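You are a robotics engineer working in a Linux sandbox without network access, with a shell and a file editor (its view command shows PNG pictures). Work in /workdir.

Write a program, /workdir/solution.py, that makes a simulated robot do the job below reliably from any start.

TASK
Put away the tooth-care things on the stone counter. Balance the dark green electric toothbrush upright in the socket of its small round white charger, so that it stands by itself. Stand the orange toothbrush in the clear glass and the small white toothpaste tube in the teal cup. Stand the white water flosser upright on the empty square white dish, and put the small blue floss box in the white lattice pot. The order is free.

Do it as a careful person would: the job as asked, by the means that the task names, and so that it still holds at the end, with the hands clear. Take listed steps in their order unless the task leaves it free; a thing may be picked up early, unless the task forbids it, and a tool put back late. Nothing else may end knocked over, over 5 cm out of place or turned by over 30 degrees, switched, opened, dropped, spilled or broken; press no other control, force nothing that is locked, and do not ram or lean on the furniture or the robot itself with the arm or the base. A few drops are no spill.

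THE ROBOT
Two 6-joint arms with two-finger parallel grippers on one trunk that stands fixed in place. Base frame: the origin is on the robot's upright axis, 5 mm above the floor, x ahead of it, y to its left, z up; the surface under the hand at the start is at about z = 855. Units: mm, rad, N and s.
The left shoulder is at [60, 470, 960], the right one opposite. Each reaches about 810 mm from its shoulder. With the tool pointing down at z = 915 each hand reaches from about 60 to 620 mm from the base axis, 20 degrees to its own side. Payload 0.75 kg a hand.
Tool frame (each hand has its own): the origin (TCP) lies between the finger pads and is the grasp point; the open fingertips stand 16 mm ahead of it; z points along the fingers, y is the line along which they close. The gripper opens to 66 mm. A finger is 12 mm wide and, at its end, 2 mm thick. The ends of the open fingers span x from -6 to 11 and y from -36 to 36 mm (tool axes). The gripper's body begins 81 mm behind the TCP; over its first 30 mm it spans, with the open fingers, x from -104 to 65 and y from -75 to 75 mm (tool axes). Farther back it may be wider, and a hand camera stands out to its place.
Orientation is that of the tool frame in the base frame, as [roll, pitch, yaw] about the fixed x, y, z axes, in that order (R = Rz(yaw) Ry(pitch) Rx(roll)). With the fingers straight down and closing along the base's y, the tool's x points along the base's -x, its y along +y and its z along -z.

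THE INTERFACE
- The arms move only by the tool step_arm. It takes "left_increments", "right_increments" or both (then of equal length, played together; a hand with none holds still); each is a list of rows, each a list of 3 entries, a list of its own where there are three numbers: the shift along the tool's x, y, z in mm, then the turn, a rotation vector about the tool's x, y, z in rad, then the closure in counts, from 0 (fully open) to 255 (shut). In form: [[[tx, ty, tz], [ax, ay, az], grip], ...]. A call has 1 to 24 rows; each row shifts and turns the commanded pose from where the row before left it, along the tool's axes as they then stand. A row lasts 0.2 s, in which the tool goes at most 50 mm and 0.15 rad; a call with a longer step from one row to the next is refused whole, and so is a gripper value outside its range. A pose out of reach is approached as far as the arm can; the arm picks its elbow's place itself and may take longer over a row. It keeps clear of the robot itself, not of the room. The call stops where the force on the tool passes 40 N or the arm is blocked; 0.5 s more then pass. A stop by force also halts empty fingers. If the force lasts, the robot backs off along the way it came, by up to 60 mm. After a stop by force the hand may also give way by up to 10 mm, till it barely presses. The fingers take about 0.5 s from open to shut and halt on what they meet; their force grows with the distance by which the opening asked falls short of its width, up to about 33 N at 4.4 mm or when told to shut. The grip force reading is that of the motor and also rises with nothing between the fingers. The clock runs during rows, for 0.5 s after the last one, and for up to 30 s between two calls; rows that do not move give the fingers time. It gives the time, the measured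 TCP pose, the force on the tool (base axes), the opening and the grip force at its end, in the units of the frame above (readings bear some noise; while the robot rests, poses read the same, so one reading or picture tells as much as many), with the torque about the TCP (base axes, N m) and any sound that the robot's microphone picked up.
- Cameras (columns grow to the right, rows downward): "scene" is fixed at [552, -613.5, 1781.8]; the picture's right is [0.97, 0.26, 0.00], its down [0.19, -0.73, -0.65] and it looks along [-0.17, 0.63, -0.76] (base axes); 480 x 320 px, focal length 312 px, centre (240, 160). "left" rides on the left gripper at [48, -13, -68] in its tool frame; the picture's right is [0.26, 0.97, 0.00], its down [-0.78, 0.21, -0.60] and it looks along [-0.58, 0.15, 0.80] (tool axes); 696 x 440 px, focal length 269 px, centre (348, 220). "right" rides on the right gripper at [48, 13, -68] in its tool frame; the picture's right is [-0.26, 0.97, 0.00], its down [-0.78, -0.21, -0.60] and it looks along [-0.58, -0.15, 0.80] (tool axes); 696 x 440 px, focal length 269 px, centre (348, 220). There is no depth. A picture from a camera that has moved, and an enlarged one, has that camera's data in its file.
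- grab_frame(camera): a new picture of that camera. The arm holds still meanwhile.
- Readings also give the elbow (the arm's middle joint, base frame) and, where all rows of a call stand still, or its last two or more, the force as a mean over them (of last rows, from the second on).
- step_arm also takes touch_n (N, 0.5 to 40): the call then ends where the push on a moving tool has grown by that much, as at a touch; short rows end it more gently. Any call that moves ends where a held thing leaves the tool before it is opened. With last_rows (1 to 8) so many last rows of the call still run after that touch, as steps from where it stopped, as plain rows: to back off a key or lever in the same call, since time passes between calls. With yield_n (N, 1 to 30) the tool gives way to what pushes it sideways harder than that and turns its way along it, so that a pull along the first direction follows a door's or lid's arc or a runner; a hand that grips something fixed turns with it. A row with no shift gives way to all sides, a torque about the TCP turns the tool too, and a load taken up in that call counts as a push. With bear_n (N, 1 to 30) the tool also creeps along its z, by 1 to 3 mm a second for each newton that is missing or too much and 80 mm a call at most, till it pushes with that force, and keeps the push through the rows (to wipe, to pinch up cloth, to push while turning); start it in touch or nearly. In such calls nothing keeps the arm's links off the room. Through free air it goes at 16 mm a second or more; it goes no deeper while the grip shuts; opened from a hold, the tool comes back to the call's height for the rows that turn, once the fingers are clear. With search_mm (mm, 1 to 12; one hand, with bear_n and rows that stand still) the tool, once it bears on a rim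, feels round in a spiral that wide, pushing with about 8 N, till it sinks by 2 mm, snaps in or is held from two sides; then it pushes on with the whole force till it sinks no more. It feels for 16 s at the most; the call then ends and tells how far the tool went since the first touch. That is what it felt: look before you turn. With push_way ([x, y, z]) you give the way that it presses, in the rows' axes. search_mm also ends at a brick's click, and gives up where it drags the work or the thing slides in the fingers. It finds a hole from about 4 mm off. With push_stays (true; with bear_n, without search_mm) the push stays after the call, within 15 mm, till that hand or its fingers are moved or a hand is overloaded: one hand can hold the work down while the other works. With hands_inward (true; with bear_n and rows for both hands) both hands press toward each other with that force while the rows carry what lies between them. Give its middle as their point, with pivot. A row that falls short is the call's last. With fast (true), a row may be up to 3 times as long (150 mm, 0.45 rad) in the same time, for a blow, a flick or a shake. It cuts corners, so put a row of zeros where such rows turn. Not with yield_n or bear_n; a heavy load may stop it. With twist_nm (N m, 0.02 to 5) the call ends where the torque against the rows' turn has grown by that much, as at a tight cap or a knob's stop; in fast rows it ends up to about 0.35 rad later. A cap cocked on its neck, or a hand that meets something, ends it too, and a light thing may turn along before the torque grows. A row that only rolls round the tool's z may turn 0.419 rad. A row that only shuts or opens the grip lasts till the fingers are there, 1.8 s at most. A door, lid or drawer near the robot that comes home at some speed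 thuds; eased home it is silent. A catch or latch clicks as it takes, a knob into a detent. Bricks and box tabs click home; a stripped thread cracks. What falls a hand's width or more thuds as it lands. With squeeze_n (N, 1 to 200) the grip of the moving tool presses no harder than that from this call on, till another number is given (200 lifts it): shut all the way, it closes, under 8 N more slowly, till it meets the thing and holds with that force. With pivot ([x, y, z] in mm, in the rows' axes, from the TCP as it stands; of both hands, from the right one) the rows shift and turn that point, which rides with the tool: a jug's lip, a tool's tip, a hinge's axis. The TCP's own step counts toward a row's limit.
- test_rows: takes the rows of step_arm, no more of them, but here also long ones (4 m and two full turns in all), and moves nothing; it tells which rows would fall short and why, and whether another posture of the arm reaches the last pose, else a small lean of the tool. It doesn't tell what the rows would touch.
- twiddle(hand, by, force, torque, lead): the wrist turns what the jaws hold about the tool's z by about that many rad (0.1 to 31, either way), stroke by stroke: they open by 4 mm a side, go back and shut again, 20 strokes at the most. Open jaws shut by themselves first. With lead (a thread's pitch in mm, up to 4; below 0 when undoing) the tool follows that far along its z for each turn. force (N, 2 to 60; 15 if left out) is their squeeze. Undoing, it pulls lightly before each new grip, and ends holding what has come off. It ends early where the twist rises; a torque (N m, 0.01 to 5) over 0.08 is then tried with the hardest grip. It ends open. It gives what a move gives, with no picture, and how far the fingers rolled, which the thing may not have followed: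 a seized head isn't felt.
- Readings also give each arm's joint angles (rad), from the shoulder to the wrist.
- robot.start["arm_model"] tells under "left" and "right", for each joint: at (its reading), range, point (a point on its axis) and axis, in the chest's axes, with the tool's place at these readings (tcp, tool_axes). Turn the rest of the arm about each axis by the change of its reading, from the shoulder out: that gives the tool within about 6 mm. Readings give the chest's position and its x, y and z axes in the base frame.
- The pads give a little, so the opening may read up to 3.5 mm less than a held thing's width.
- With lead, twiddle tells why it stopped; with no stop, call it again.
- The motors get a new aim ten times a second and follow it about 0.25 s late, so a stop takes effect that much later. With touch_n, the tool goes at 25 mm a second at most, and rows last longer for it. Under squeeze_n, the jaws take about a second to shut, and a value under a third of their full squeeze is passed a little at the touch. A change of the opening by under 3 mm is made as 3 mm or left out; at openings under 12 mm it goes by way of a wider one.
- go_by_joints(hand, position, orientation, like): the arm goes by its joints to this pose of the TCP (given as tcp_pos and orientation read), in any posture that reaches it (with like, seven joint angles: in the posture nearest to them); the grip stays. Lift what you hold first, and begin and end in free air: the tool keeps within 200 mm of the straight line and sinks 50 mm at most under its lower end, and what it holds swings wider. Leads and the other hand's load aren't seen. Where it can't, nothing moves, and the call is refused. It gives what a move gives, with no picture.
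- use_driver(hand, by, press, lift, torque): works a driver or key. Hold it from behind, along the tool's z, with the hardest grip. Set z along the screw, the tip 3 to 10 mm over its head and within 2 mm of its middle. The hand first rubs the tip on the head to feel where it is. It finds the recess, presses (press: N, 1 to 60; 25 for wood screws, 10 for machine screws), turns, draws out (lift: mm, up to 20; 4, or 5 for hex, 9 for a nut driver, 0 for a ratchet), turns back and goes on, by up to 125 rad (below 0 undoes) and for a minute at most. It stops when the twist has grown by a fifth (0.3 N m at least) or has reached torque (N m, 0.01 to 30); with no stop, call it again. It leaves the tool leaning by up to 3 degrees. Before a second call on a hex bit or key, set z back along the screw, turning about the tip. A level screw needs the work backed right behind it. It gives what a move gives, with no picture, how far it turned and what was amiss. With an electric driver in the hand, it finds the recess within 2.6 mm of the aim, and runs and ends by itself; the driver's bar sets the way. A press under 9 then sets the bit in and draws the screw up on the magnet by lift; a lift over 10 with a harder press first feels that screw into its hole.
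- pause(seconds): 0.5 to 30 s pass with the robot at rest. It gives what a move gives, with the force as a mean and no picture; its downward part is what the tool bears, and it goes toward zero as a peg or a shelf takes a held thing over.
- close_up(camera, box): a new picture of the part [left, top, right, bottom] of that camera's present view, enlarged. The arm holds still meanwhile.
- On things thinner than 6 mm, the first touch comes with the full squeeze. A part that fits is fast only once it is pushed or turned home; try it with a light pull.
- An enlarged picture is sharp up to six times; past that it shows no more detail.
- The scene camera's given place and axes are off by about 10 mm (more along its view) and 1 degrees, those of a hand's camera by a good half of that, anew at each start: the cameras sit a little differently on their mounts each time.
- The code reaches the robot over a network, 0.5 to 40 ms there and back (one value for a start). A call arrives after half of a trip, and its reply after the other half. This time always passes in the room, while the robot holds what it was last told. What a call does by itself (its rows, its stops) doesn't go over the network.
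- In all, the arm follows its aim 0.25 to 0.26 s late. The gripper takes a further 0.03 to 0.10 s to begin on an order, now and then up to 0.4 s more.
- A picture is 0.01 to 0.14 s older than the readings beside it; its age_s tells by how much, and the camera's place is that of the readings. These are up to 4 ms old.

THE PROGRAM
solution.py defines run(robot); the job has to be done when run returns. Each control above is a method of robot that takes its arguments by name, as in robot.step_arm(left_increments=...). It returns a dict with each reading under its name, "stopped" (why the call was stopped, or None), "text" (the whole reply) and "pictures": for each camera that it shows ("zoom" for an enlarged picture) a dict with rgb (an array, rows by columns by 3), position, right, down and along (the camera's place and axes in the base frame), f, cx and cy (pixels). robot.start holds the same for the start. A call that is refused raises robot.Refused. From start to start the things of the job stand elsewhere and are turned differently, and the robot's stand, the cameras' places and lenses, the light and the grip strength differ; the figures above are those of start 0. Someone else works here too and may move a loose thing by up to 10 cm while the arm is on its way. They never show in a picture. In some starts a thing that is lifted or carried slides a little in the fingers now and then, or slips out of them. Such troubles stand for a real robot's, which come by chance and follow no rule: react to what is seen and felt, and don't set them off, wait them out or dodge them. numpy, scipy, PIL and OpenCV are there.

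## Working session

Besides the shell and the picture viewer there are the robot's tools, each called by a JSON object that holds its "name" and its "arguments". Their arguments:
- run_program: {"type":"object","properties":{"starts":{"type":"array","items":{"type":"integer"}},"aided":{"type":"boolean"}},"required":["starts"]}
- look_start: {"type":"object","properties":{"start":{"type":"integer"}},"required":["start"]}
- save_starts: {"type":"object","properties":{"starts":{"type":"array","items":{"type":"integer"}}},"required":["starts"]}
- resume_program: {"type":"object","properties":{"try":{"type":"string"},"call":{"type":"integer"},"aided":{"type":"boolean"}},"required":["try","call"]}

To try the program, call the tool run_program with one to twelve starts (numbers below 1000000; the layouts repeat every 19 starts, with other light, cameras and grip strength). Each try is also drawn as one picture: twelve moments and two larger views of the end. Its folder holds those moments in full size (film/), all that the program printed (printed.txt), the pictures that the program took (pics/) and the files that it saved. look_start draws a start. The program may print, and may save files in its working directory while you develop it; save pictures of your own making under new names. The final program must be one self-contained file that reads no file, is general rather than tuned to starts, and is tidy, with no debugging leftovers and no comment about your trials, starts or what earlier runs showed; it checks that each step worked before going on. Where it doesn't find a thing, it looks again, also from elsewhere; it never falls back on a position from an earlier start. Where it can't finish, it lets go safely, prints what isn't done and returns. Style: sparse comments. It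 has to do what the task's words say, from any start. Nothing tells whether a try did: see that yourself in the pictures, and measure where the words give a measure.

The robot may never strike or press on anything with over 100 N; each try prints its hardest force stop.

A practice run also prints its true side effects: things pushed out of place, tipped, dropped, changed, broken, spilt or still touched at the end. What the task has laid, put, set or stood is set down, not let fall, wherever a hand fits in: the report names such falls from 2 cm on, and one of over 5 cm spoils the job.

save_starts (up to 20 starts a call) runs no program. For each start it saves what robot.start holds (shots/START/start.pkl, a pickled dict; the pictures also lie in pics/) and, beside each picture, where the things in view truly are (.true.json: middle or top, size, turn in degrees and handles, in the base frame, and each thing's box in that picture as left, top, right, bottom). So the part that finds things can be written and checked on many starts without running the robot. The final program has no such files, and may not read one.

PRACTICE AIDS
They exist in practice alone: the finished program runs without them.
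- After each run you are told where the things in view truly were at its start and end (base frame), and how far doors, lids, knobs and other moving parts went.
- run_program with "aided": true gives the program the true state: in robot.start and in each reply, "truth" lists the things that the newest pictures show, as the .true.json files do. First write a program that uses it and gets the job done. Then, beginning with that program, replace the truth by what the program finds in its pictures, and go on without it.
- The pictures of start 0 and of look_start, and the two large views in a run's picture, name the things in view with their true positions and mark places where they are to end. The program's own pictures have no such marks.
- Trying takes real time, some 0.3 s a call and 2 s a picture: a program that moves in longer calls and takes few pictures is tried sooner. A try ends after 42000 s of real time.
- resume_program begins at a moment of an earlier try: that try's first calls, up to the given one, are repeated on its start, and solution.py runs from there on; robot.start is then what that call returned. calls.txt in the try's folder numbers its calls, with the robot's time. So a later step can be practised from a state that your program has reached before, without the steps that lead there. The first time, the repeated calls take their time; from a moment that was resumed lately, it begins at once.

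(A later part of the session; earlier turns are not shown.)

```bash
cd /workdir && python3 -c "
import pickle, json, numpy as np
s=pickle.load(open('shots/0/start.pkl','rb'))
for k,v in s.items():
    if k=='pictures':
        for c,p in v.items(): print(c,{a:(b.shape if a=='rgb' else b) for a,b in p.items()})
    else: print(k,repr(v))
"
python3 -c "
import json
names=['electric toothbrush','toothbrush charger','toothbrush','tooth glass','toothpaste tube','rinsing cup','water flosser','tablet dish','dental floss box','lattice pot']
allv={}
for i in range(20):
    d={}
    for c in ['scene','left','right']:
        for t in json.load(open(f'/workdir/shots/{i}/pics/000_{c}.true.json'))['things']: d[t['name']]=t
    allv[i]=d
for n in names:
    print(n)
    for i in range(20):
        t=allv[i].get(n)
        print('  ',i,{k:v for k,v in t.items() if k not in('name','box')} if t else None)
print(set(k for d in allv.values() for k in d))
"
```

```text
stopped None
text 'time: 0.0\nleft_tcp_pos: [344.0, 390.0, 1142.2]\nleft_orientation: [3.14, -0.009, 3.141]\nleft_ft_force: [0.4, -0.1, -0.1]\nleft_wrist_torque: [-0.01, 0.05, -0.03]\nleft_grip_width: 65.9\nleft_finger_force: 0.1\nleft_joint angles: [0.274, -0.175, 0.0, 1.487, 0.002, 1.838, 0.272]\nleft_elbow: [67.1, 467.9, 1266.1]\nright_tcp_pos: [300.4, -470.5, 1157.9]\nright_orientation: [-3.14, -0.005, -3.14]\nright_ft_force: [-0.1, -0.1, -0.8]\nright_wrist_torque: [-0.01, 0.01, 0.0]\nright_grip_width: 65.9\nright_finger_force: 0.1\nright_joint angles: [-0.002, -0.337, 0.0, 1.587, -0.002, 1.899, -0.003]\nright_elbow: [17.2, -470.0, 1263.0]\nchest position: [-0.1, -0.0, 960.0]\nchest axes: [[1.0, 0.0, 0.0], [0.0, 1.0, 0.0], [0.0, 0.0, 1.0]]'
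time 0.0
left_tcp_pos [344.0, 390.0, 1142.2]
left_orientation [3.14, -0.009, 3.141]
left_ft_force [0.4, -0.1, -0.1]
left_wrist_torque [-0.01, 0.05, -0.03]
left_grip_width 65.9
left_finger_force 0.1
left_joint angles [0.274, -0.175, 0.0, 1.487, 0.002, 1.838, 0.272]
left_elbow [67.1, 467.9, 1266.1]
right_tcp_pos [300.4, -470.5, 1157.9]
right_orientation [-3.14, -0.005, -3.14]
right_ft_force [-0.1, -0.1, -0.8]
right_wrist_torque [-0.01, 0.01, 0.0]
right_grip_width 65.9
right_finger_force 0.1
right_joint angles [-0.002, -0.337, 0.0, 1.587, -0.002, 1.899, -0.003]
right_elbow [17.2, -470.0, 1263.0]
chest position [-0.1, -0.0, 960.0]
chest axes [[1.0, 0.0, 0.0], [0.0, 1.0, 0.0], [0.0, 0.0, 1.0]]
scene {'position': array([ 552. , -613.5, 1781.8]), 'right': array([0.9664, 0.2572, 0.    ]), 'down': array([ 0.1946, -0.731 , -0.654 ]), 'along': array([-0.1682,  0.632 , -0.7565]), 'f': 311.9, 'cx': 240.0, 'cy': 160.0, 'age_s': 0.091, 'rgb': (320, 480, 3)}
right {'position': array([ 253.8, -457.8, 1226.6]), 'right': array([ 0.2553,  0.9668, -0.0037]), 'down': array([ 0.7793, -0.2035,  0.5927]), 'along': array([ 0.5722, -0.1543, -0.8055]), 'f': 269.1, 'cx': 348.0, 'cy': 220.0, 'age_s': 0.041, 'rgb': (440, 696, 3)}
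left {'position': array([ 296.9,  378.7, 1210.7]), 'right': array([-0.2544,  0.9671,  0.0034]), 'down': array([0.7816, 0.2036, 0.5896]), 'along': array([ 0.5696,  0.1527, -0.8077]), 'f': 269.1, 'cx': 348.0, 'cy': 220.0, 'age_s': 0.05, 'rgb': (440, 696, 3)}
arm_model {'left': {'at': [0.27384, -0.17366, 0.0, 1.48685, 0.00087, 1.83836, 0.27279], 'range': [[-3.05433, 3.05433], [-1.81514, 1.22173], [0.0, 0.0], [0.03491, 3.10669], [-3.05433, 3.05433], [-1.8326, 2.19911], [-3.05433, 3.05433]], 'point': [[60.0, 470.0, -48.1], [60.0, 470.0, 0.0], [60.0, 470.0, 0.0], [66.6, 468.2, 305.8], [252.8, 415.9, 356.7], [345.9, 389.7, 382.2], [344.8, 389.9, 277.5]], 'axis': [[0.0, 0.0, -1.0], [0.2704, 0.9627, 0.0], [0.0, 0.0, 0.0], [0.2704, 0.9627, 0.0], [-0.931, 0.2615, -0.2547], [0.2706, 0.9627, -0.0009], [0.0099, -0.0018, 0.9999]], 'slides': [False, False, False, False, False, False, False], 'tcp': [344.0, 390.1, 182.5], 'tool_axes': [[-1.0, 0.0005, 0.0091], [0.0005, 1.0, 0.0018], [-0.0091, 0.0018, -1.0]]}, 'right': {'at': [-0.0014, -0.3372, 0.0, 1.58598, -0.00157, 1.89944, -0.00436], 'range': [[-3.05433, 3.05433], [-1.81514, 1.22173], [0.0, 0.0], [0.03491, 3.10669], [-3.05433, 3.05433], [-1.8326, 2.19911], [-3.05433, 3.05433]], 'point': [[60.0, -470.0, -48.0], [60.0, -470.0, 0.0], [60.0, -470.0, 0.0], [16.9, -469.9, 302.8], [206.7, -470.2, 366.1], [301.5, -470.3, 397.8], [300.8, -470.5, 293.0]], 'axis': [[0.0, 0.0, 1.0], [0.0013, 1.0, 0.0], [0.0, 0.0, 0.0], [0.0013, 1.0, 0.0], [0.9486, -0.0013, 0.3165], [0.0018, 1.0, -0.0014], [-0.0066, -0.0014, -1.0]], 'slides': [False, False, False, False, False, False, False], 'tcp': [300.3, -470.6, 198.0], 'tool_axes': [[-1.0, -0.0017, 0.0058], [-0.0017, 1.0, -0.0014], [-0.0058, -0.0014, -1.0]]}}
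electric toothbrush
   0 {'centre': [568.0, 121.0, 966.0], 'size': [30.0, 30.0, 222.0], 'yaw': 83.0, 'tilt': 0, 'foot_top_z': [855.0, 1077.0]}
   1 {'centre': [577.0, 20.0, 973.0], 'size': [30.0, 30.0, 222.0], 'yaw': 94.0, 'tilt': 0, 'foot_top_z': [862.0, 1084.0]}
   2 {'centre': [524.0, -44.0, 965.0], 'size': [30.0, 30.0, 222.0], 'yaw': 87.0, 'tilt': 0, 'foot_top_z': [854.0, 1076.0]}
   3 {'centre': [520.0, -148.0, 971.0], 'size': [30.0, 30.0, 222.0], 'yaw': 87.0, 'tilt': 0, 'foot_top_z': [860.0, 1082.0]}
   4 {'centre': [544.0, 13.0, 973.0], 'size': [30.0, 30.0, 222.0], 'yaw': 90.0, 'tilt': 0, 'foot_top_z': [862.0, 1084.0]}
   5 {'centre': [513.0, -149.0, 975.0], 'size': [30.0, 30.0, 222.0], 'yaw': 88.0, 'tilt': 0, 'foot_top_z': [864.0, 1086.0]}
   6 {'centre': [505.0, 13.0, 965.0], 'size': [30.0, 30.0, 222.0], 'yaw': 88.0, 'tilt': 0, 'foot_top_z': [854.0, 1076.0]}
   7 {'centre': [489.0, -4.0, 966.0], 'size': [30.0, 30.0, 222.0], 'yaw': 93.0, 'tilt': 0, 'foot_top_z': [855.0, 1077.0]}
   8 {'centre': [547.0, -5.0, 971.0], 'size': [30.0, 30.0, 222.0], 'yaw': 89.0, 'tilt': 0, 'foot_top_z': [860.0, 1082.0]}
   9 {'centre': [471.0, -121.0, 963.0], 'size': [30.0, 30.0, 222.0], 'yaw': 84.0, 'tilt': 0, 'foot_top_z': [852.0, 1074.0]}
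   10 {'centre': [542.0, -215.0, 980.0], 'size': [30.0, 30.0, 222.0], 'yaw': 86.0, 'tilt': 0, 'foot_top_z': [869.0, 1091.0]}
   11 {'centre': [568.0, 38.0, 970.0], 'size': [30.0, 30.0, 222.0], 'yaw': 86.0, 'tilt': 0, 'foot_top_z': [859.0, 1081.0]}
   12 {'centre': [571.0, -188.0, 978.0], 'size': [30.0, 30.0, 222.0], 'yaw': 93.0, 'tilt': 0, 'foot_top_z': [867.0, 1089.0]}
   13 {'centre': [487.0, -109.0, 971.0], 'size': [30.0, 30.0, 222.0], 'yaw': 93.0, 'tilt': 0, 'foot_top_z': [860.0, 1082.0]}
   14 {'centre': [577.0, 272.0, 974.0], 'size': [30.0, 30.0, 222.0], 'yaw': 91.0, 'tilt': 0, 'foot_top_z': [863.0, 1085.0]}
   15 {'centre': [523.0, 10.0, 971.0], 'size': [30.0, 30.0, 222.0], 'yaw': 95.0, 'tilt': 0, 'foot_top_z': [860.0, 1082.0]}
   16 {'centre': [523.0, 82.0, 977.0], 'size': [30.0, 30.0, 222.0], 'yaw': 89.0, 'tilt': 0, 'foot_top_z': [866.0, 1088.0]}
   17 {'centre': [515.0, 1.0, 961.0], 'size': [30.0, 30.0, 222.0], 'yaw': 89.0, 'tilt': 0, 'foot_top_z': [850.0, 1072.0]}
   18 {'centre': [550.0, -9.0, 972.0], 'size': [30.0, 30.0, 222.0], 'yaw': 90.0, 'tilt': 0, 'foot_top_z': [861.0, 1083.0]}
   19 {'centre': [568.0, 121.0, 966.0], 'size': [30.0, 30.0, 222.0], 'yaw': 83.0, 'tilt': 0, 'foot_top_z': [855.0, 1077.0]}
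toothbrush charger
   0 {'top': [696.0, 176.0, 867.0], 'size': [32.0, 32.0], 'yaw': -97.0}
   1 {'top': [691.0, 99.0, 874.0], 'size': [32.0, 32.0], 'yaw': -86.0}
   2 {'top': [648.0, 19.0, 866.0], 'size': [32.0, 32.0], 'yaw': -93.0}
   3 {'top': [643.0, -85.0, 872.0], 'size': [32.0, 32.0], 'yaw': -93.0}
   4 {'top': [664.0, 82.0, 874.0], 'size': [32.0, 32.0], 'yaw': -90.0}
   5 {'top': [635.0, -82.0, 876.0], 'size': [32.0, 32.0], 'yaw': -92.0}
   6 {'centre': [627.0, 80.0, 868.0], 'size': [66.0, 66.0, 28.0], 'yaw': -92.0, 'tilt': 0, 'foot_top_z': [854.0, 882.0]}
   7 {'centre': [605.0, 72.0, 869.0], 'size': [66.0, 66.0, 28.0], 'yaw': -87.0, 'tilt': 0, 'foot_top_z': [855.0, 883.0]}
   8 {'top': [668.0, 63.0, 872.0], 'size': [32.0, 32.0], 'yaw': -91.0}
   9 {'top': [598.0, -63.0, 864.0], 'size': [32.0, 32.0], 'yaw': -96.0}
   10 {'top': [666.0, -153.0, 881.0], 'size': [32.0, 32.0], 'yaw': -91.0}
   11 {'top': [693.0, 99.0, 871.0], 'size': [32.0, 32.0], 'yaw': -94.0}
   12 {'top': [686.0, -111.0, 879.0], 'size': [32.0, 32.0], 'yaw': -86.0}
   13 {'top': [603.0, -33.0, 872.0], 'size': [32.0, 32.0], 'yaw': -87.0}
   14 {'top': [696.0, 343.0, 875.0], 'size': [32.0, 32.0], 'yaw': -89.0}
   15 {'top': [636.0, 91.0, 872.0], 'size': [32.0, 32.0], 'yaw': -85.0}
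   16 {'top': [644.0, 150.0, 878.0], 'size': [32.0, 32.0], 'yaw': -90.0}
   17 {'centre': [636.0, 70.0, 864.0], 'size': [66.0, 66.0, 28.0], 'yaw': -91.0, 'tilt': 0, 'foot_top_z': [850.0, 878.0]}
   18 {'top': [670.0, 60.0, 873.0], 'size': [32.0, 32.0], 'yaw': -89.0}
   19 {'top': [696.0, 176.0, 867.0], 'size': [32.0, 32.0], 'yaw': -97.0}
toothbrush
   0 {'centre': [472.0, 134.0, 860.0], 'size': [180.0, 15.0, 11.0], 'yaw': 83.0, 'tilt': 6, 'foot_top_z': [853.0, 867.0]}
   1 {'centre': [479.0, 15.0, 866.0], 'size': [180.0, 15.0, 11.0], 'yaw': 94.0, 'tilt': 6, 'foot_top_z': [860.0, 873.0]}
   2 {'centre': [427.0, -37.0, 859.0], 'size': [180.0, 15.0, 11.0], 'yaw': 87.0, 'tilt': 6, 'foot_top_z': [852.0, 866.0]}
   3 {'centre': [423.0, -141.0, 865.0], 'size': [180.0, 15.0, 11.0], 'yaw': 87.0, 'tilt': 6, 'foot_top_z': [858.0, 872.0]}
   4 {'centre': [446.0, 15.0, 867.0], 'size': [180.0, 15.0, 11.0], 'yaw': 90.0, 'tilt': 6, 'foot_top_z': [860.0, 874.0]}
   5 {'centre': [416.0, -144.0, 869.0], 'size': [180.0, 15.0, 11.0], 'yaw': 88.0, 'tilt': 6, 'foot_top_z': [862.0, 875.0]}
   6 {'centre': [408.0, 18.0, 859.0], 'size': [180.0, 15.0, 11.0], 'yaw': 88.0, 'tilt': 6, 'foot_top_z': [852.0, 866.0]}
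   7 {'centre': [391.0, -7.0, 860.0], 'size': [180.0, 15.0, 11.0], 'yaw': 93.0, 'tilt': 6, 'foot_top_z': [853.0, 867.0]}
   8 {'centre': [450.0, -1.0, 865.0], 'size': [180.0, 15.0, 11.0], 'yaw': 89.0, 'tilt': 6, 'foot_top_z': [858.0, 872.0]}
   9 {'centre': [375.0, -109.0, 857.0], 'size': [180.0, 15.0, 11.0], 'yaw': 84.0, 'tilt': 6, 'foot_top_z': [850.0, 863.0]}
   10 {'centre': [445.0, -207.0, 874.0], 'size': [180.0, 15.0, 11.0], 'yaw': 86.0, 'tilt': 6, 'foot_top_z': [867.0, 881.0]}
   11 {'centre': [471.0, 48.0, 864.0], 'size': [180.0, 15.0, 11.0], 'yaw': 86.0, 'tilt': 6, 'foot_top_z': [857.0, 871.0]}
   12 {'centre': [473.0, -192.0, 872.0], 'size': [180.0, 15.0, 11.0], 'yaw': 93.0, 'tilt': 6, 'foot_top_z': [866.0, 879.0]}
   13 {'centre': [389.0, -111.0, 865.0], 'size': [180.0, 15.0, 11.0], 'yaw': 93.0, 'tilt': 6, 'foot_top_z': [858.0, 872.0]}
   14 {'centre': [479.0, 272.0, 868.0], 'size': [180.0, 15.0, 11.0], 'yaw': 91.0, 'tilt': 6, 'foot_top_z': [861.0, 875.0]}
   15 {'centre': [426.0, 3.0, 865.0], 'size': [180.0, 15.0, 11.0], 'yaw': 95.0, 'tilt': 6, 'foot_top_z': [858.0, 871.0]}
   16 {'centre': [426.0, 85.0, 871.0], 'size': [180.0, 15.0, 11.0], 'yaw': 89.0, 'tilt': 6, 'foot_top_z': [864.0, 878.0]}
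   17 {'centre': [418.0, 4.0, 855.0], 'size': [180.0, 15.0, 11.0], 'yaw': 89.0, 'tilt': 6, 'foot_top_z': [848.0, 862.0]}
   18 {'centre': [452.0, -7.0, 866.0], 'size': [180.0, 15.0, 11.0], 'yaw': 90.0, 'tilt': 6, 'foot_top_z': [860.0, 873.0]}
   19 {'centre': [472.0, 134.0, 860.0], 'size': [180.0, 15.0, 11.0], 'yaw': 83.0, 'tilt': 6, 'foot_top_z': [853.0, 867.0]}
tooth glass
   0 {'centre': [485.0, 280.0, 905.0], 'size': [72.0, 70.0, 100.0], 'yaw': -100.0, 'tilt': 0, 'foot_top_z': [855.0, 955.0]}
   1 {'centre': [590.0, 115.0, 912.0], 'size': [72.0, 70.0, 100.0], 'yaw': -171.0, 'tilt': 0, 'foot_top_z': [862.0, 962.0]}
   2 {'centre': [551.0, 42.0, 904.0], 'size': [72.0, 70.0, 100.0], 'yaw': 146.0, 'tilt': 0, 'foot_top_z': [854.0, 954.0]}
   3 {'centre': [539.0, -70.0, 910.0], 'size': [72.0, 70.0, 100.0], 'yaw': 83.0, 'tilt': 0, 'foot_top_z': [860.0, 960.0]}
   4 {'centre': [541.0, 104.0, 912.0], 'size': [72.0, 70.0, 100.0], 'yaw': 115.0, 'tilt': 0, 'foot_top_z': [862.0, 963.0]}
   5 {'centre': [550.0, -69.0, 914.0], 'size': [72.0, 70.0, 100.0], 'yaw': -5.0, 'tilt': 0, 'foot_top_z': [864.0, 964.0]}
   6 {'centre': [529.0, 108.0, 904.0], 'size': [72.0, 70.0, 100.0], 'yaw': 178.0, 'tilt': 0, 'foot_top_z': [854.0, 954.0]}
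   7 {'centre': [423.0, 166.0, 905.0], 'size': [72.0, 70.0, 100.0], 'yaw': -53.0, 'tilt': 0, 'foot_top_z': [855.0, 956.0]}
   8 {'centre': [572.0, 66.0, 910.0], 'size': [72.0, 70.0, 100.0], 'yaw': 103.0, 'tilt': 0, 'foot_top_z': [860.0, 960.0]}
   9 {'centre': [470.0, -39.0, 902.0], 'size': [72.0, 70.0, 100.0], 'yaw': 102.0, 'tilt': 0, 'foot_top_z': [852.0, 952.0]}
   10 {'centre': [544.0, -137.0, 919.0], 'size': [72.0, 70.0, 100.0], 'yaw': 0.0, 'tilt': 0, 'foot_top_z': [869.0, 970.0]}
   11 {'centre': [479.0, 203.0, 909.0], 'size': [72.0, 70.0, 100.0], 'yaw': -97.0, 'tilt': 0, 'foot_top_z': [859.0, 959.0]}
   12 {'centre': [547.0, -111.0, 918.0], 'size': [72.0, 70.0, 100.0], 'yaw': 180.0, 'tilt': 0, 'foot_top_z': [867.0, 968.0]}
   13 {'centre': [456.0, -29.0, 910.0], 'size': [72.0, 70.0, 100.0], 'yaw': 60.0, 'tilt': 0, 'foot_top_z': [860.0, 960.0]}
   14 {'centre': [600.0, 348.0, 913.0], 'size': [72.0, 70.0, 100.0], 'yaw': 173.0, 'tilt': 0, 'foot_top_z': [863.0, 963.0]}
   15 {'centre': [496.0, 105.0, 910.0], 'size': [72.0, 70.0, 100.0], 'yaw': -86.0, 'tilt': 0, 'foot_top_z': [860.0, 960.0]}
   16 {'centre': [536.0, 161.0, 916.0], 'size': [72.0, 70.0, 100.0], 'yaw': -144.0, 'tilt': 0, 'foot_top_z': [866.0, 967.0]}
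   17 {'centre': [537.0, 74.0, 900.0], 'size': [72.0, 70.0, 100.0], 'yaw': 87.0, 'tilt': 0, 'foot_top_z': [850.0, 950.0]}
   18 {'centre': [558.0, 82.0, 912.0], 'size': [72.0, 70.0, 100.0], 'yaw': -124.0, 'tilt': 0, 'foot_top_z': [861.0, 962.0]}
   19 {'centre': [485.0, 280.0, 905.0], 'size': [72.0, 70.0, 100.0], 'yaw': -100.0, 'tilt': 0, 'foot_top_z': [855.0, 955.0]}
toothpaste tube
   0 {'centre': [539.0, 360.0, 898.0], 'size': [32.0, 21.0, 87.0], 'yaw': -3.0, 'tilt': 0, 'foot_top_z': [855.0, 942.0]}
   1 {'centre': [384.0, 257.0, 905.0], 'size': [32.0, 21.0, 87.0], 'yaw': -1.0, 'tilt': 0, 'foot_top_z': [862.0, 948.0]}
   2 {'centre': [411.0, 164.0, 897.0], 'size': [32.0, 21.0, 87.0], 'yaw': 69.0, 'tilt': 0, 'foot_top_z': [854.0, 941.0]}
   3 {'centre': [371.0, 59.0, 904.0], 'size': [32.0, 21.0, 87.0], 'yaw': 8.0, 'tilt': 0, 'foot_top_z': [860.0, 947.0]}
   4 {'centre': [446.0, 353.0, 906.0], 'size': [32.0, 21.0, 87.0], 'yaw': 119.0, 'tilt': 0, 'foot_top_z': [862.0, 949.0]}
   5 {'centre': [450.0, 151.0, 907.0], 'size': [32.0, 21.0, 87.0], 'yaw': -108.0, 'tilt': 0, 'foot_top_z': [864.0, 950.0]}
   6 {'centre': [483.0, 295.0, 898.0], 'size': [32.0, 21.0, 87.0], 'yaw': -30.0, 'tilt': 0, 'foot_top_z': [854.0, 941.0]}
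   7 {'centre': [328.0, 127.0, 899.0], 'size': [32.0, 21.0, 87.0], 'yaw': 82.0, 'tilt': 0, 'foot_top_z': [855.0, 942.0]}
   8 {'centre': [387.0, 100.0, 903.0], 'size': [32.0, 21.0, 87.0], 'yaw': -37.0, 'tilt': 0, 'foot_top_z': [860.0, 947.0]}
   9 {'centre': [414.0, 68.0, 895.0], 'size': [32.0, 21.0, 87.0], 'yaw': 18.0, 'tilt': 0, 'foot_top_z': [852.0, 939.0]}
   10 {'centre': [374.0, 45.0, 913.0], 'size': [32.0, 21.0, 87.0], 'yaw': -61.0, 'tilt': 0, 'foot_top_z': [869.0, 956.0]}
   11 {'centre': [420.0, 315.0, 902.0], 'size': [32.0, 21.0, 87.0], 'yaw': -143.0, 'tilt': 0, 'foot_top_z': [859.0, 946.0]}
   12 {'centre': [479.0, -43.0, 911.0], 'size': [32.0, 21.0, 87.0], 'yaw': -81.0, 'tilt': 0, 'foot_top_z': [867.0, 954.0]}
   13 {'centre': [376.0, 113.0, 904.0], 'size': [32.0, 21.0, 87.0], 'yaw': -36.0, 'tilt': 0, 'foot_top_z': [860.0, 947.0]}
   14 {'centre': [473.0, 556.0, 906.0], 'size': [32.0, 21.0, 87.0], 'yaw': 63.0, 'tilt': 0, 'foot_top_z': [863.0, 950.0]}
   15 {'centre': [333.0, 168.0, 903.0], 'size': [32.0, 21.0, 87.0], 'yaw': -156.0, 'tilt': 0, 'foot_top_z': [860.0, 946.0]}
   16 {'centre': [361.0, 247.0, 910.0], 'size': [32.0, 21.0, 87.0], 'yaw': 124.0, 'tilt': 0, 'foot_top_z': [866.0, 953.0]}
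   17 {'centre': [402.0, 210.0, 893.0], 'size': [32.0, 21.0, 87.0], 'yaw': 51.0, 'tilt': 0, 'foot_top_z': [850.0, 937.0]}
   18 {'centre': [451.0, 309.0, 905.0], 'size': [32.0, 21.0, 87.0], 'yaw': 46.0, 'tilt': 0, 'foot_top_z': [861.0, 948.0]}
   19 {'centre': [539.0, 360.0, 898.0], 'size': [32.0, 21.0, 87.0], 'yaw': -3.0, 'tilt': 0, 'foot_top_z': [855.0, 942.0]}
rinsing cup
   0 {'centre': [626.0, 365.0, 905.0], 'size': [72.0, 70.0, 100.0], 'yaw': 140.0, 'tilt': 0, 'foot_top_z': [855.0, 955.0]}
   1 {'centre': [568.0, 222.0, 912.0], 'size': [72.0, 70.0, 100.0], 'yaw': 1.0, 'tilt': 0, 'foot_top_z': [862.0, 962.0]}
   2 {'centre': [527.0, 156.0, 904.0], 'size': [72.0, 70.0, 100.0], 'yaw': 106.0, 'tilt': 0, 'foot_top_z': [854.0, 954.0]}
   3 {'centre': [485.0, 36.0, 910.0], 'size': [72.0, 70.0, 100.0], 'yaw': -105.0, 'tilt': 0, 'foot_top_z': [860.0, 960.0]}
   4 {'centre': [582.0, 277.0, 912.0], 'size': [72.0, 70.0, 100.0], 'yaw': 114.0, 'tilt': 0, 'foot_top_z': [862.0, 963.0]}
   5 {'centre': [527.0, 60.0, 914.0], 'size': [72.0, 70.0, 100.0], 'yaw': 106.0, 'tilt': 0, 'foot_top_z': [864.0, 964.0]}
   6 {'centre': [483.0, 207.0, 904.0], 'size': [72.0, 70.0, 100.0], 'yaw': 138.0, 'tilt': 0, 'foot_top_z': [854.0, 954.0]}
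   7 {'centre': [532.0, 206.0, 905.0], 'size': [72.0, 70.0, 100.0], 'yaw': 114.0, 'tilt': 0, 'foot_top_z': [855.0, 956.0]}
   8 {'centre': [554.0, 181.0, 910.0], 'size': [72.0, 70.0, 100.0], 'yaw': -25.0, 'tilt': 0, 'foot_top_z': [860.0, 960.0]}
   9 {'centre': [523.0, 103.0, 902.0], 'size': [72.0, 70.0, 100.0], 'yaw': 10.0, 'tilt': 0, 'foot_top_z': [852.0, 952.0]}
   10 {'centre': [507.0, -16.0, 919.0], 'size': [72.0, 70.0, 100.0], 'yaw': -179.0, 'tilt': 0, 'foot_top_z': [869.0, 970.0]}
   11 {'centre': [620.0, 351.0, 909.0], 'size': [72.0, 70.0, 100.0], 'yaw': 168.0, 'tilt': 0, 'foot_top_z': [859.0, 959.0]}
   12 {'centre': [561.0, 27.0, 918.0], 'size': [72.0, 70.0, 100.0], 'yaw': 86.0, 'tilt': 0, 'foot_top_z': [867.0, 968.0]}
   13 {'centre': [518.0, 83.0, 910.0], 'size': [72.0, 70.0, 100.0], 'yaw': 93.0, 'tilt': 0, 'foot_top_z': [860.0, 960.0]}
   14 {'centre': [626.0, 478.0, 913.0], 'size': [72.0, 70.0, 100.0], 'yaw': 178.0, 'tilt': 0, 'foot_top_z': [863.0, 963.0]}
   15 {'centre': [515.0, 208.0, 910.0], 'size': [72.0, 70.0, 100.0], 'yaw': 121.0, 'tilt': 0, 'foot_top_z': [860.0, 960.0]}
   16 {'centre': [518.0, 260.0, 916.0], 'size': [72.0, 70.0, 100.0], 'yaw': 175.0, 'tilt': 0, 'foot_top_z': [866.0, 967.0]}
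   17 {'centre': [519.0, 168.0, 900.0], 'size': [72.0, 70.0, 100.0], 'yaw': 4.0, 'tilt': 0, 'foot_top_z': [850.0, 950.0]}
   18 {'centre': [465.0, 189.0, 912.0], 'size': [72.0, 70.0, 100.0], 'yaw': 166.0, 'tilt': 0, 'foot_top_z': [861.0, 962.0]}
   19 {'centre': [626.0, 365.0, 905.0], 'size': [72.0, 70.0, 100.0], 'yaw': 140.0, 'tilt': 0, 'foot_top_z': [855.0, 955.0]}
water flosser
   0 {'centre': [502.0, -266.0, 972.0], 'size': [60.0, 87.0, 234.0], 'yaw': -104.0, 'tilt': 0, 'foot_top_z': [855.0, 1089.0]}
   1 {'centre': [442.0, -206.0, 979.0], 'size': [60.0, 87.0, 234.0], 'yaw': 61.0, 'tilt': 0, 'foot_top_z': [862.0, 1096.0]}
   2 {'centre': [543.0, -342.0, 971.0], 'size': [60.0, 87.0, 234.0], 'yaw': -143.0, 'tilt': 0, 'foot_top_z': [854.0, 1088.0]}
   3 {'centre': [512.0, -430.0, 977.0], 'size': [60.0, 87.0, 234.0], 'yaw': -38.0, 'tilt': 0, 'foot_top_z': [860.0, 1094.0]}
   4 {'centre': [399.0, -223.0, 980.0], 'size': [60.0, 87.0, 234.0], 'yaw': 31.0, 'tilt': 0, 'foot_top_z': [862.0, 1097.0]}
   5 {'centre': [344.0, -329.0, 981.0], 'size': [60.0, 87.0, 234.0], 'yaw': 25.0, 'tilt': 0, 'foot_top_z': [864.0, 1098.0]}
   6 {'centre': [419.0, -331.0, 971.0], 'size': [60.0, 87.0, 234.0], 'yaw': -77.0, 'tilt': 0, 'foot_top_z': [854.0, 1088.0]}
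   7 {'centre': [452.0, -297.0, 973.0], 'size': [60.0, 87.0, 234.0], 'yaw': -60.0, 'tilt': 0, 'foot_top_z': [855.0, 1090.0]}
   8 {'centre': [566.0, -279.0, 977.0], 'size': [60.0, 87.0, 234.0], 'yaw': 10.0, 'tilt': 0, 'foot_top_z': [860.0, 1094.0]}
   9 {'centre': [440.0, -409.0, 969.0], 'size': [60.0, 87.0, 234.0], 'yaw': -17.0, 'tilt': 0, 'foot_top_z': [852.0, 1086.0]}
   10 {'centre': [495.0, -479.0, 987.0], 'size': [60.0, 87.0, 234.0], 'yaw': 123.0, 'tilt': 0, 'foot_top_z': [869.0, 1104.0]}
   11 {'centre': [500.0, -307.0, 976.0], 'size': [60.0, 87.0, 234.0], 'yaw': -25.0, 'tilt': 0, 'foot_top_z': [859.0, 1093.0]}
   12 {'centre': [547.0, -532.0, 985.0], 'size': [60.0, 87.0, 234.0], 'yaw': -118.0, 'tilt': 0, 'foot_top_z': [867.0, 1102.0]}
   13 {'centre': [397.0, -429.0, 977.0], 'size': [60.0, 87.0, 234.0], 'yaw': -104.0, 'tilt': 0, 'foot_top_z': [860.0, 1094.0]}
   14 {'centre': [406.0, 55.0, 980.0], 'size': [60.0, 87.0, 234.0], 'yaw': -5.0, 'tilt': 0, 'foot_top_z': [863.0, 1097.0]}
   15 {'centre': [386.0, -180.0, 977.0], 'size': [60.0, 87.0, 234.0], 'yaw': 3.0, 'tilt': 0, 'foot_top_z': [860.0, 1094.0]}
   16 {'centre': [394.0, -197.0, 984.0], 'size': [60.0, 87.0, 234.0], 'yaw': 28.0, 'tilt': 0, 'foot_top_z': [866.0, 1101.0]}
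   17 {'centre': [504.0, -318.0, 967.0], 'size': [60.0, 87.0, 234.0], 'yaw': -149.0, 'tilt': 0, 'foot_top_z': [850.0, 1084.0]}
   18 {'centre': [498.0, -314.0, 979.0], 'size': [60.0, 87.0, 234.0], 'yaw': -52.0, 'tilt': 0, 'foot_top_z': [861.0, 1096.0]}
   19 {'centre': [502.0, -266.0, 972.0], 'size': [60.0, 87.0, 234.0], 'yaw': -104.0, 'tilt': 0, 'foot_top_z': [855.0, 1089.0]}
tablet dish
   0 {'centre': [550.0, -36.0, 859.0], 'size': [110.0, 110.0, 8.0], 'yaw': -89.0, 'tilt': 0, 'foot_top_z': [855.0, 863.0]}
   1 {'centre': [580.0, -138.0, 866.0], 'size': [110.0, 110.0, 8.0], 'yaw': -179.0, 'tilt': 0, 'foot_top_z': [862.0, 870.0]}
   2 {'centre': [510.0, -163.0, 858.0], 'size': [110.0, 110.0, 8.0], 'yaw': -74.0, 'tilt': 0, 'foot_top_z': [854.0, 862.0]}
   3 {'centre': [506.0, -270.0, 864.0], 'size': [110.0, 110.0, 8.0], 'yaw': 1.0, 'tilt': 0, 'foot_top_z': [860.0, 868.0]}
   4 {'centre': [544.0, -127.0, 866.0], 'size': [110.0, 110.0, 8.0], 'yaw': 90.0, 'tilt': 0, 'foot_top_z': [862.0, 870.0]}
   5 {'centre': [502.0, -293.0, 868.0], 'size': [110.0, 110.0, 8.0], 'yaw': -165.0, 'tilt': 0, 'foot_top_z': [864.0, 872.0]}
   6 {'centre': [492.0, -91.0, 858.0], 'size': [110.0, 110.0, 8.0], 'yaw': 92.0, 'tilt': 0, 'foot_top_z': [854.0, 862.0]}
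   7 {'centre': [474.0, -87.0, 859.0], 'size': [110.0, 110.0, 8.0], 'yaw': -178.0, 'tilt': 0, 'foot_top_z': [855.0, 863.0]}
   8 {'centre': [545.0, -145.0, 864.0], 'size': [110.0, 110.0, 8.0], 'yaw': 89.0, 'tilt': 0, 'foot_top_z': [860.0, 868.0]}
   9 {'centre': [455.0, -216.0, 856.0], 'size': [110.0, 110.0, 8.0], 'yaw': 89.0, 'tilt': 0, 'foot_top_z': [852.0, 860.0]}
   10 {'centre': [534.0, -355.0, 873.0], 'size': [110.0, 110.0, 8.0], 'yaw': 86.0, 'tilt': 0, 'foot_top_z': [869.0, 877.0]}
   11 {'centre': [549.0, -116.0, 863.0], 'size': [110.0, 110.0, 8.0], 'yaw': -14.0, 'tilt': 0, 'foot_top_z': [859.0, 867.0]}
   12 {'centre': [575.0, -303.0, 871.0], 'size': [110.0, 110.0, 8.0], 'yaw': 83.0, 'tilt': 0, 'foot_top_z': [867.0, 875.0]}
   13 {'centre': [497.0, -261.0, 864.0], 'size': [110.0, 110.0, 8.0], 'yaw': 2.0, 'tilt': 0, 'foot_top_z': [860.0, 868.0]}
   14 {'centre': [572.0, 152.0, 867.0], 'size': [110.0, 110.0, 8.0], 'yaw': -78.0, 'tilt': 0, 'foot_top_z': [863.0, 871.0]}
   15 {'centre': [528.0, -134.0, 864.0], 'size': [110.0, 110.0, 8.0], 'yaw': -175.0, 'tilt': 0, 'foot_top_z': [860.0, 868.0]}
   16 {'centre': [520.0, -15.0, 870.0], 'size': [110.0, 110.0, 8.0], 'yaw': -2.0, 'tilt': 0, 'foot_top_z': [866.0, 874.0]}
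   17 {'centre': [514.0, -139.0, 854.0], 'size': [110.0, 110.0, 8.0], 'yaw': 89.0, 'tilt': 0, 'foot_top_z': [850.0, 858.0]}
   18 {'centre': [549.0, -149.0, 865.0], 'size': [110.0, 110.0, 8.0], 'yaw': 90.0, 'tilt': 0, 'foot_top_z': [861.0, 869.0]}
   19 {'centre': [550.0, -36.0, 859.0], 'size': [110.0, 110.0, 8.0], 'yaw': -89.0, 'tilt': 0, 'foot_top_z': [855.0, 863.0]}
dental floss box
   0 {'centre': [484.0, 442.0, 862.0], 'size': [46.0, 46.0, 13.0], 'yaw': 88.0, 'tilt': 0, 'foot_top_z': [855.0, 868.0]}
   1 {'centre': [480.0, 359.0, 868.0], 'size': [49.0, 49.0, 14.0], 'yaw': 153.0, 'tilt': 0, 'foot_top_z': [862.0, 875.0]}
   2 {'centre': [374.0, 286.0, 861.0], 'size': [46.0, 46.0, 13.0], 'yaw': -110.0, 'tilt': 0, 'foot_top_z': [854.0, 867.0]}
   3 {'centre': [445.0, 292.0, 867.0], 'size': [46.0, 46.0, 13.0], 'yaw': 179.0, 'tilt': 0, 'foot_top_z': [860.0, 873.0]}
   4 {'centre': [443.0, 270.0, 869.0], 'size': [49.0, 49.0, 14.0], 'yaw': 2.0, 'tilt': 0, 'foot_top_z': [862.0, 876.0]}
   5 {'centre': [371.0, 294.0, 870.0], 'size': [46.0, 46.0, 13.0], 'yaw': -146.0, 'tilt': 0, 'foot_top_z': [864.0, 877.0]}
   6 {'centre': [410.0, 382.0, 861.0], 'size': [47.0, 47.0, 13.0], 'yaw': -19.0, 'tilt': 0, 'foot_top_z': [854.0, 867.0]}
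   7 {'centre': [398.0, 430.0, 861.0], 'size': [43.0, 43.0, 12.0], 'yaw': 142.0, 'tilt': 0, 'foot_top_z': [855.0, 867.0]}
   8 {'centre': [399.0, 358.0, 866.0], 'size': [44.0, 44.0, 12.0], 'yaw': 172.0, 'tilt': 0, 'foot_top_z': [860.0, 873.0]}
   9 {'centre': [386.0, 159.0, 858.0], 'size': [45.0, 45.0, 13.0], 'yaw': 154.0, 'tilt': 0, 'foot_top_z': [852.0, 864.0]}
   10 {'centre': [424.0, 117.0, 876.0], 'size': [50.0, 50.0, 14.0], 'yaw': -26.0, 'tilt': 0, 'foot_top_z': [869.0, 883.0]}
   11 {'centre': [523.0, 332.0, 866.0], 'size': [47.0, 47.0, 13.0], 'yaw': 148.0, 'tilt': 0, 'foot_top_z': [859.0, 872.0]}
   12 {'centre': [476.0, 237.0, 874.0], 'size': [49.0, 49.0, 14.0], 'yaw': -104.0, 'tilt': 0, 'foot_top_z': [867.0, 881.0]}
   13 {'centre': [412.0, 312.0, 866.0], 'size': [43.0, 43.0, 12.0], 'yaw': 40.0, 'tilt': 0, 'foot_top_z': [860.0, 872.0]}
   14 {'centre': [448.0, 457.0, 869.0], 'size': [45.0, 45.0, 13.0], 'yaw': 115.0, 'tilt': 0, 'foot_top_z': [863.0, 876.0]}
   15 {'centre': [354.0, 440.0, 866.0], 'size': [48.0, 48.0, 14.0], 'yaw': -153.0, 'tilt': 0, 'foot_top_z': [860.0, 873.0]}
   16 {'centre': [345.0, 356.0, 873.0], 'size': [49.0, 49.0, 14.0], 'yaw': -1.0, 'tilt': 0, 'foot_top_z': [866.0, 880.0]}
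   17 {'centre': [402.0, 420.0, 857.0], 'size': [45.0, 45.0, 13.0], 'yaw': 155.0, 'tilt': 0, 'foot_top_z': [850.0, 863.0]}
   18 {'centre': [461.0, 383.0, 868.0], 'size': [48.0, 48.0, 14.0], 'yaw': -128.0, 'tilt': 0, 'foot_top_z': [861.0, 875.0]}
   19 {'centre': [484.0, 442.0, 862.0], 'size': [46.0, 46.0, 13.0], 'yaw': 88.0, 'tilt': 0, 'foot_top_z': [855.0, 868.0]}
lattice pot
   0 {'centre': [635.0, 478.0, 895.0], 'size': [78.0, 78.0, 79.0], 'yaw': -14.0, 'tilt': 0, 'foot_top_z': [855.0, 934.0]}
   1 {'centre': [579.0, 348.0, 902.0], 'size': [79.0, 79.0, 80.0], 'yaw': 22.0, 'tilt': 0, 'foot_top_z': [862.0, 942.0]}
   2 {'centre': [548.0, 303.0, 897.0], 'size': [84.0, 84.0, 85.0], 'yaw': 56.0, 'tilt': 0, 'foot_top_z': [854.0, 939.0]}
   3 {'centre': [438.0, 169.0, 902.0], 'size': [83.0, 83.0, 84.0], 'yaw': 28.0, 'tilt': 0, 'foot_top_z': [860.0, 944.0]}
   4 {'centre': [591.0, 417.0, 903.0], 'size': [81.0, 81.0, 82.0], 'yaw': 171.0, 'tilt': 0, 'foot_top_z': [862.0, 944.0]}
   5 {'centre': [540.0, 236.0, 904.0], 'size': [79.0, 79.0, 80.0], 'yaw': -90.0, 'tilt': 0, 'foot_top_z': [864.0, 943.0]}
   6 {'centre': [508.0, 370.0, 896.0], 'size': [82.0, 82.0, 83.0], 'yaw': -97.0, 'tilt': 0, 'foot_top_z': [854.0, 937.0]}
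   7 {'centre': [441.0, 319.0, 896.0], 'size': [81.0, 81.0, 82.0], 'yaw': 82.0, 'tilt': 0, 'foot_top_z': [855.0, 938.0]}
   8 {'centre': [554.0, 387.0, 902.0], 'size': [82.0, 82.0, 83.0], 'yaw': -159.0, 'tilt': 0, 'foot_top_z': [860.0, 943.0]}
   9 {'centre': [535.0, 306.0, 892.0], 'size': [80.0, 80.0, 81.0], 'yaw': 66.0, 'tilt': 0, 'foot_top_z': [852.0, 933.0]}
   10 {'centre': [554.0, 180.0, 911.0], 'size': [83.0, 83.0, 84.0], 'yaw': 3.0, 'tilt': 0, 'foot_top_z': [869.0, 953.0]}
   11 {'centre': [627.0, 461.0, 900.0], 'size': [80.0, 80.0, 81.0], 'yaw': -92.0, 'tilt': 0, 'foot_top_z': [859.0, 940.0]}
   12 {'centre': [577.0, 228.0, 908.0], 'size': [79.0, 79.0, 80.0], 'yaw': 56.0, 'tilt': 0, 'foot_top_z': [867.0, 948.0]}
   13 {'centre': [503.0, 187.0, 901.0], 'size': [81.0, 81.0, 82.0], 'yaw': 78.0, 'tilt': 0, 'foot_top_z': [860.0, 942.0]}
   14 {'centre': [577.0, 603.0, 906.0], 'size': [85.0, 85.0, 86.0], 'yaw': -128.0, 'tilt': 0, 'foot_top_z': [863.0, 949.0]}
   15 {'centre': [511.0, 395.0, 903.0], 'size': [85.0, 85.0, 86.0], 'yaw': -54.0, 'tilt': 0, 'foot_top_z': [860.0, 946.0]}
   16 {'centre': [542.0, 455.0, 908.0], 'size': [83.0, 83.0, 84.0], 'yaw': -31.0, 'tilt': 0, 'foot_top_z': [866.0, 950.0]}
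   17 {'centre': [536.0, 337.0, 890.0], 'size': [78.0, 78.0, 79.0], 'yaw': -163.0, 'tilt': 0, 'foot_top_z': [850.0, 929.0]}
   18 {'centre': [587.0, 411.0, 904.0], 'size': [85.0, 85.0, 86.0], 'yaw': -60.0, 'tilt': 0, 'foot_top_z': [861.0, 947.0]}
   19 {'centre': [635.0, 478.0, 895.0], 'size': [78.0, 78.0, 79.0], 'yaw': -14.0, 'tilt': 0, 'foot_top_z': [855.0, 934.0]}
{'polishing cloth', 'lattice pot', 'toothbrush charger', 'blue dental floss lid', 'make-up brush', 'tooth glass', 'make-up sponge', 'wax dish', 'water flosser button', 'tablet dish', 'brush head', 'wax disc', 'counter stop valve', 'toothpaste tube', 'rinsing cup', 'toothbrush', 'dental floss box', 'water flosser', 'electric toothbrush', 'nail gel brush'}
```

```bash
cd /workdir && mkdir -p v && python3 -c "
from PIL import Image
for k in range(4):
    W=Image.new('RGB',(1920,1280+640))
    for j in range(6):
        i=k*6+j
        if i>19: break
        W.paste(Image.open(f'shots/{i}/pics/000_scene.png').resize((960,640),Image.LANCZOS),((j%2)*960,(j//2)*640))
    W.save(f'v/sc{k}.png')
"
```

```text
(no output)
```

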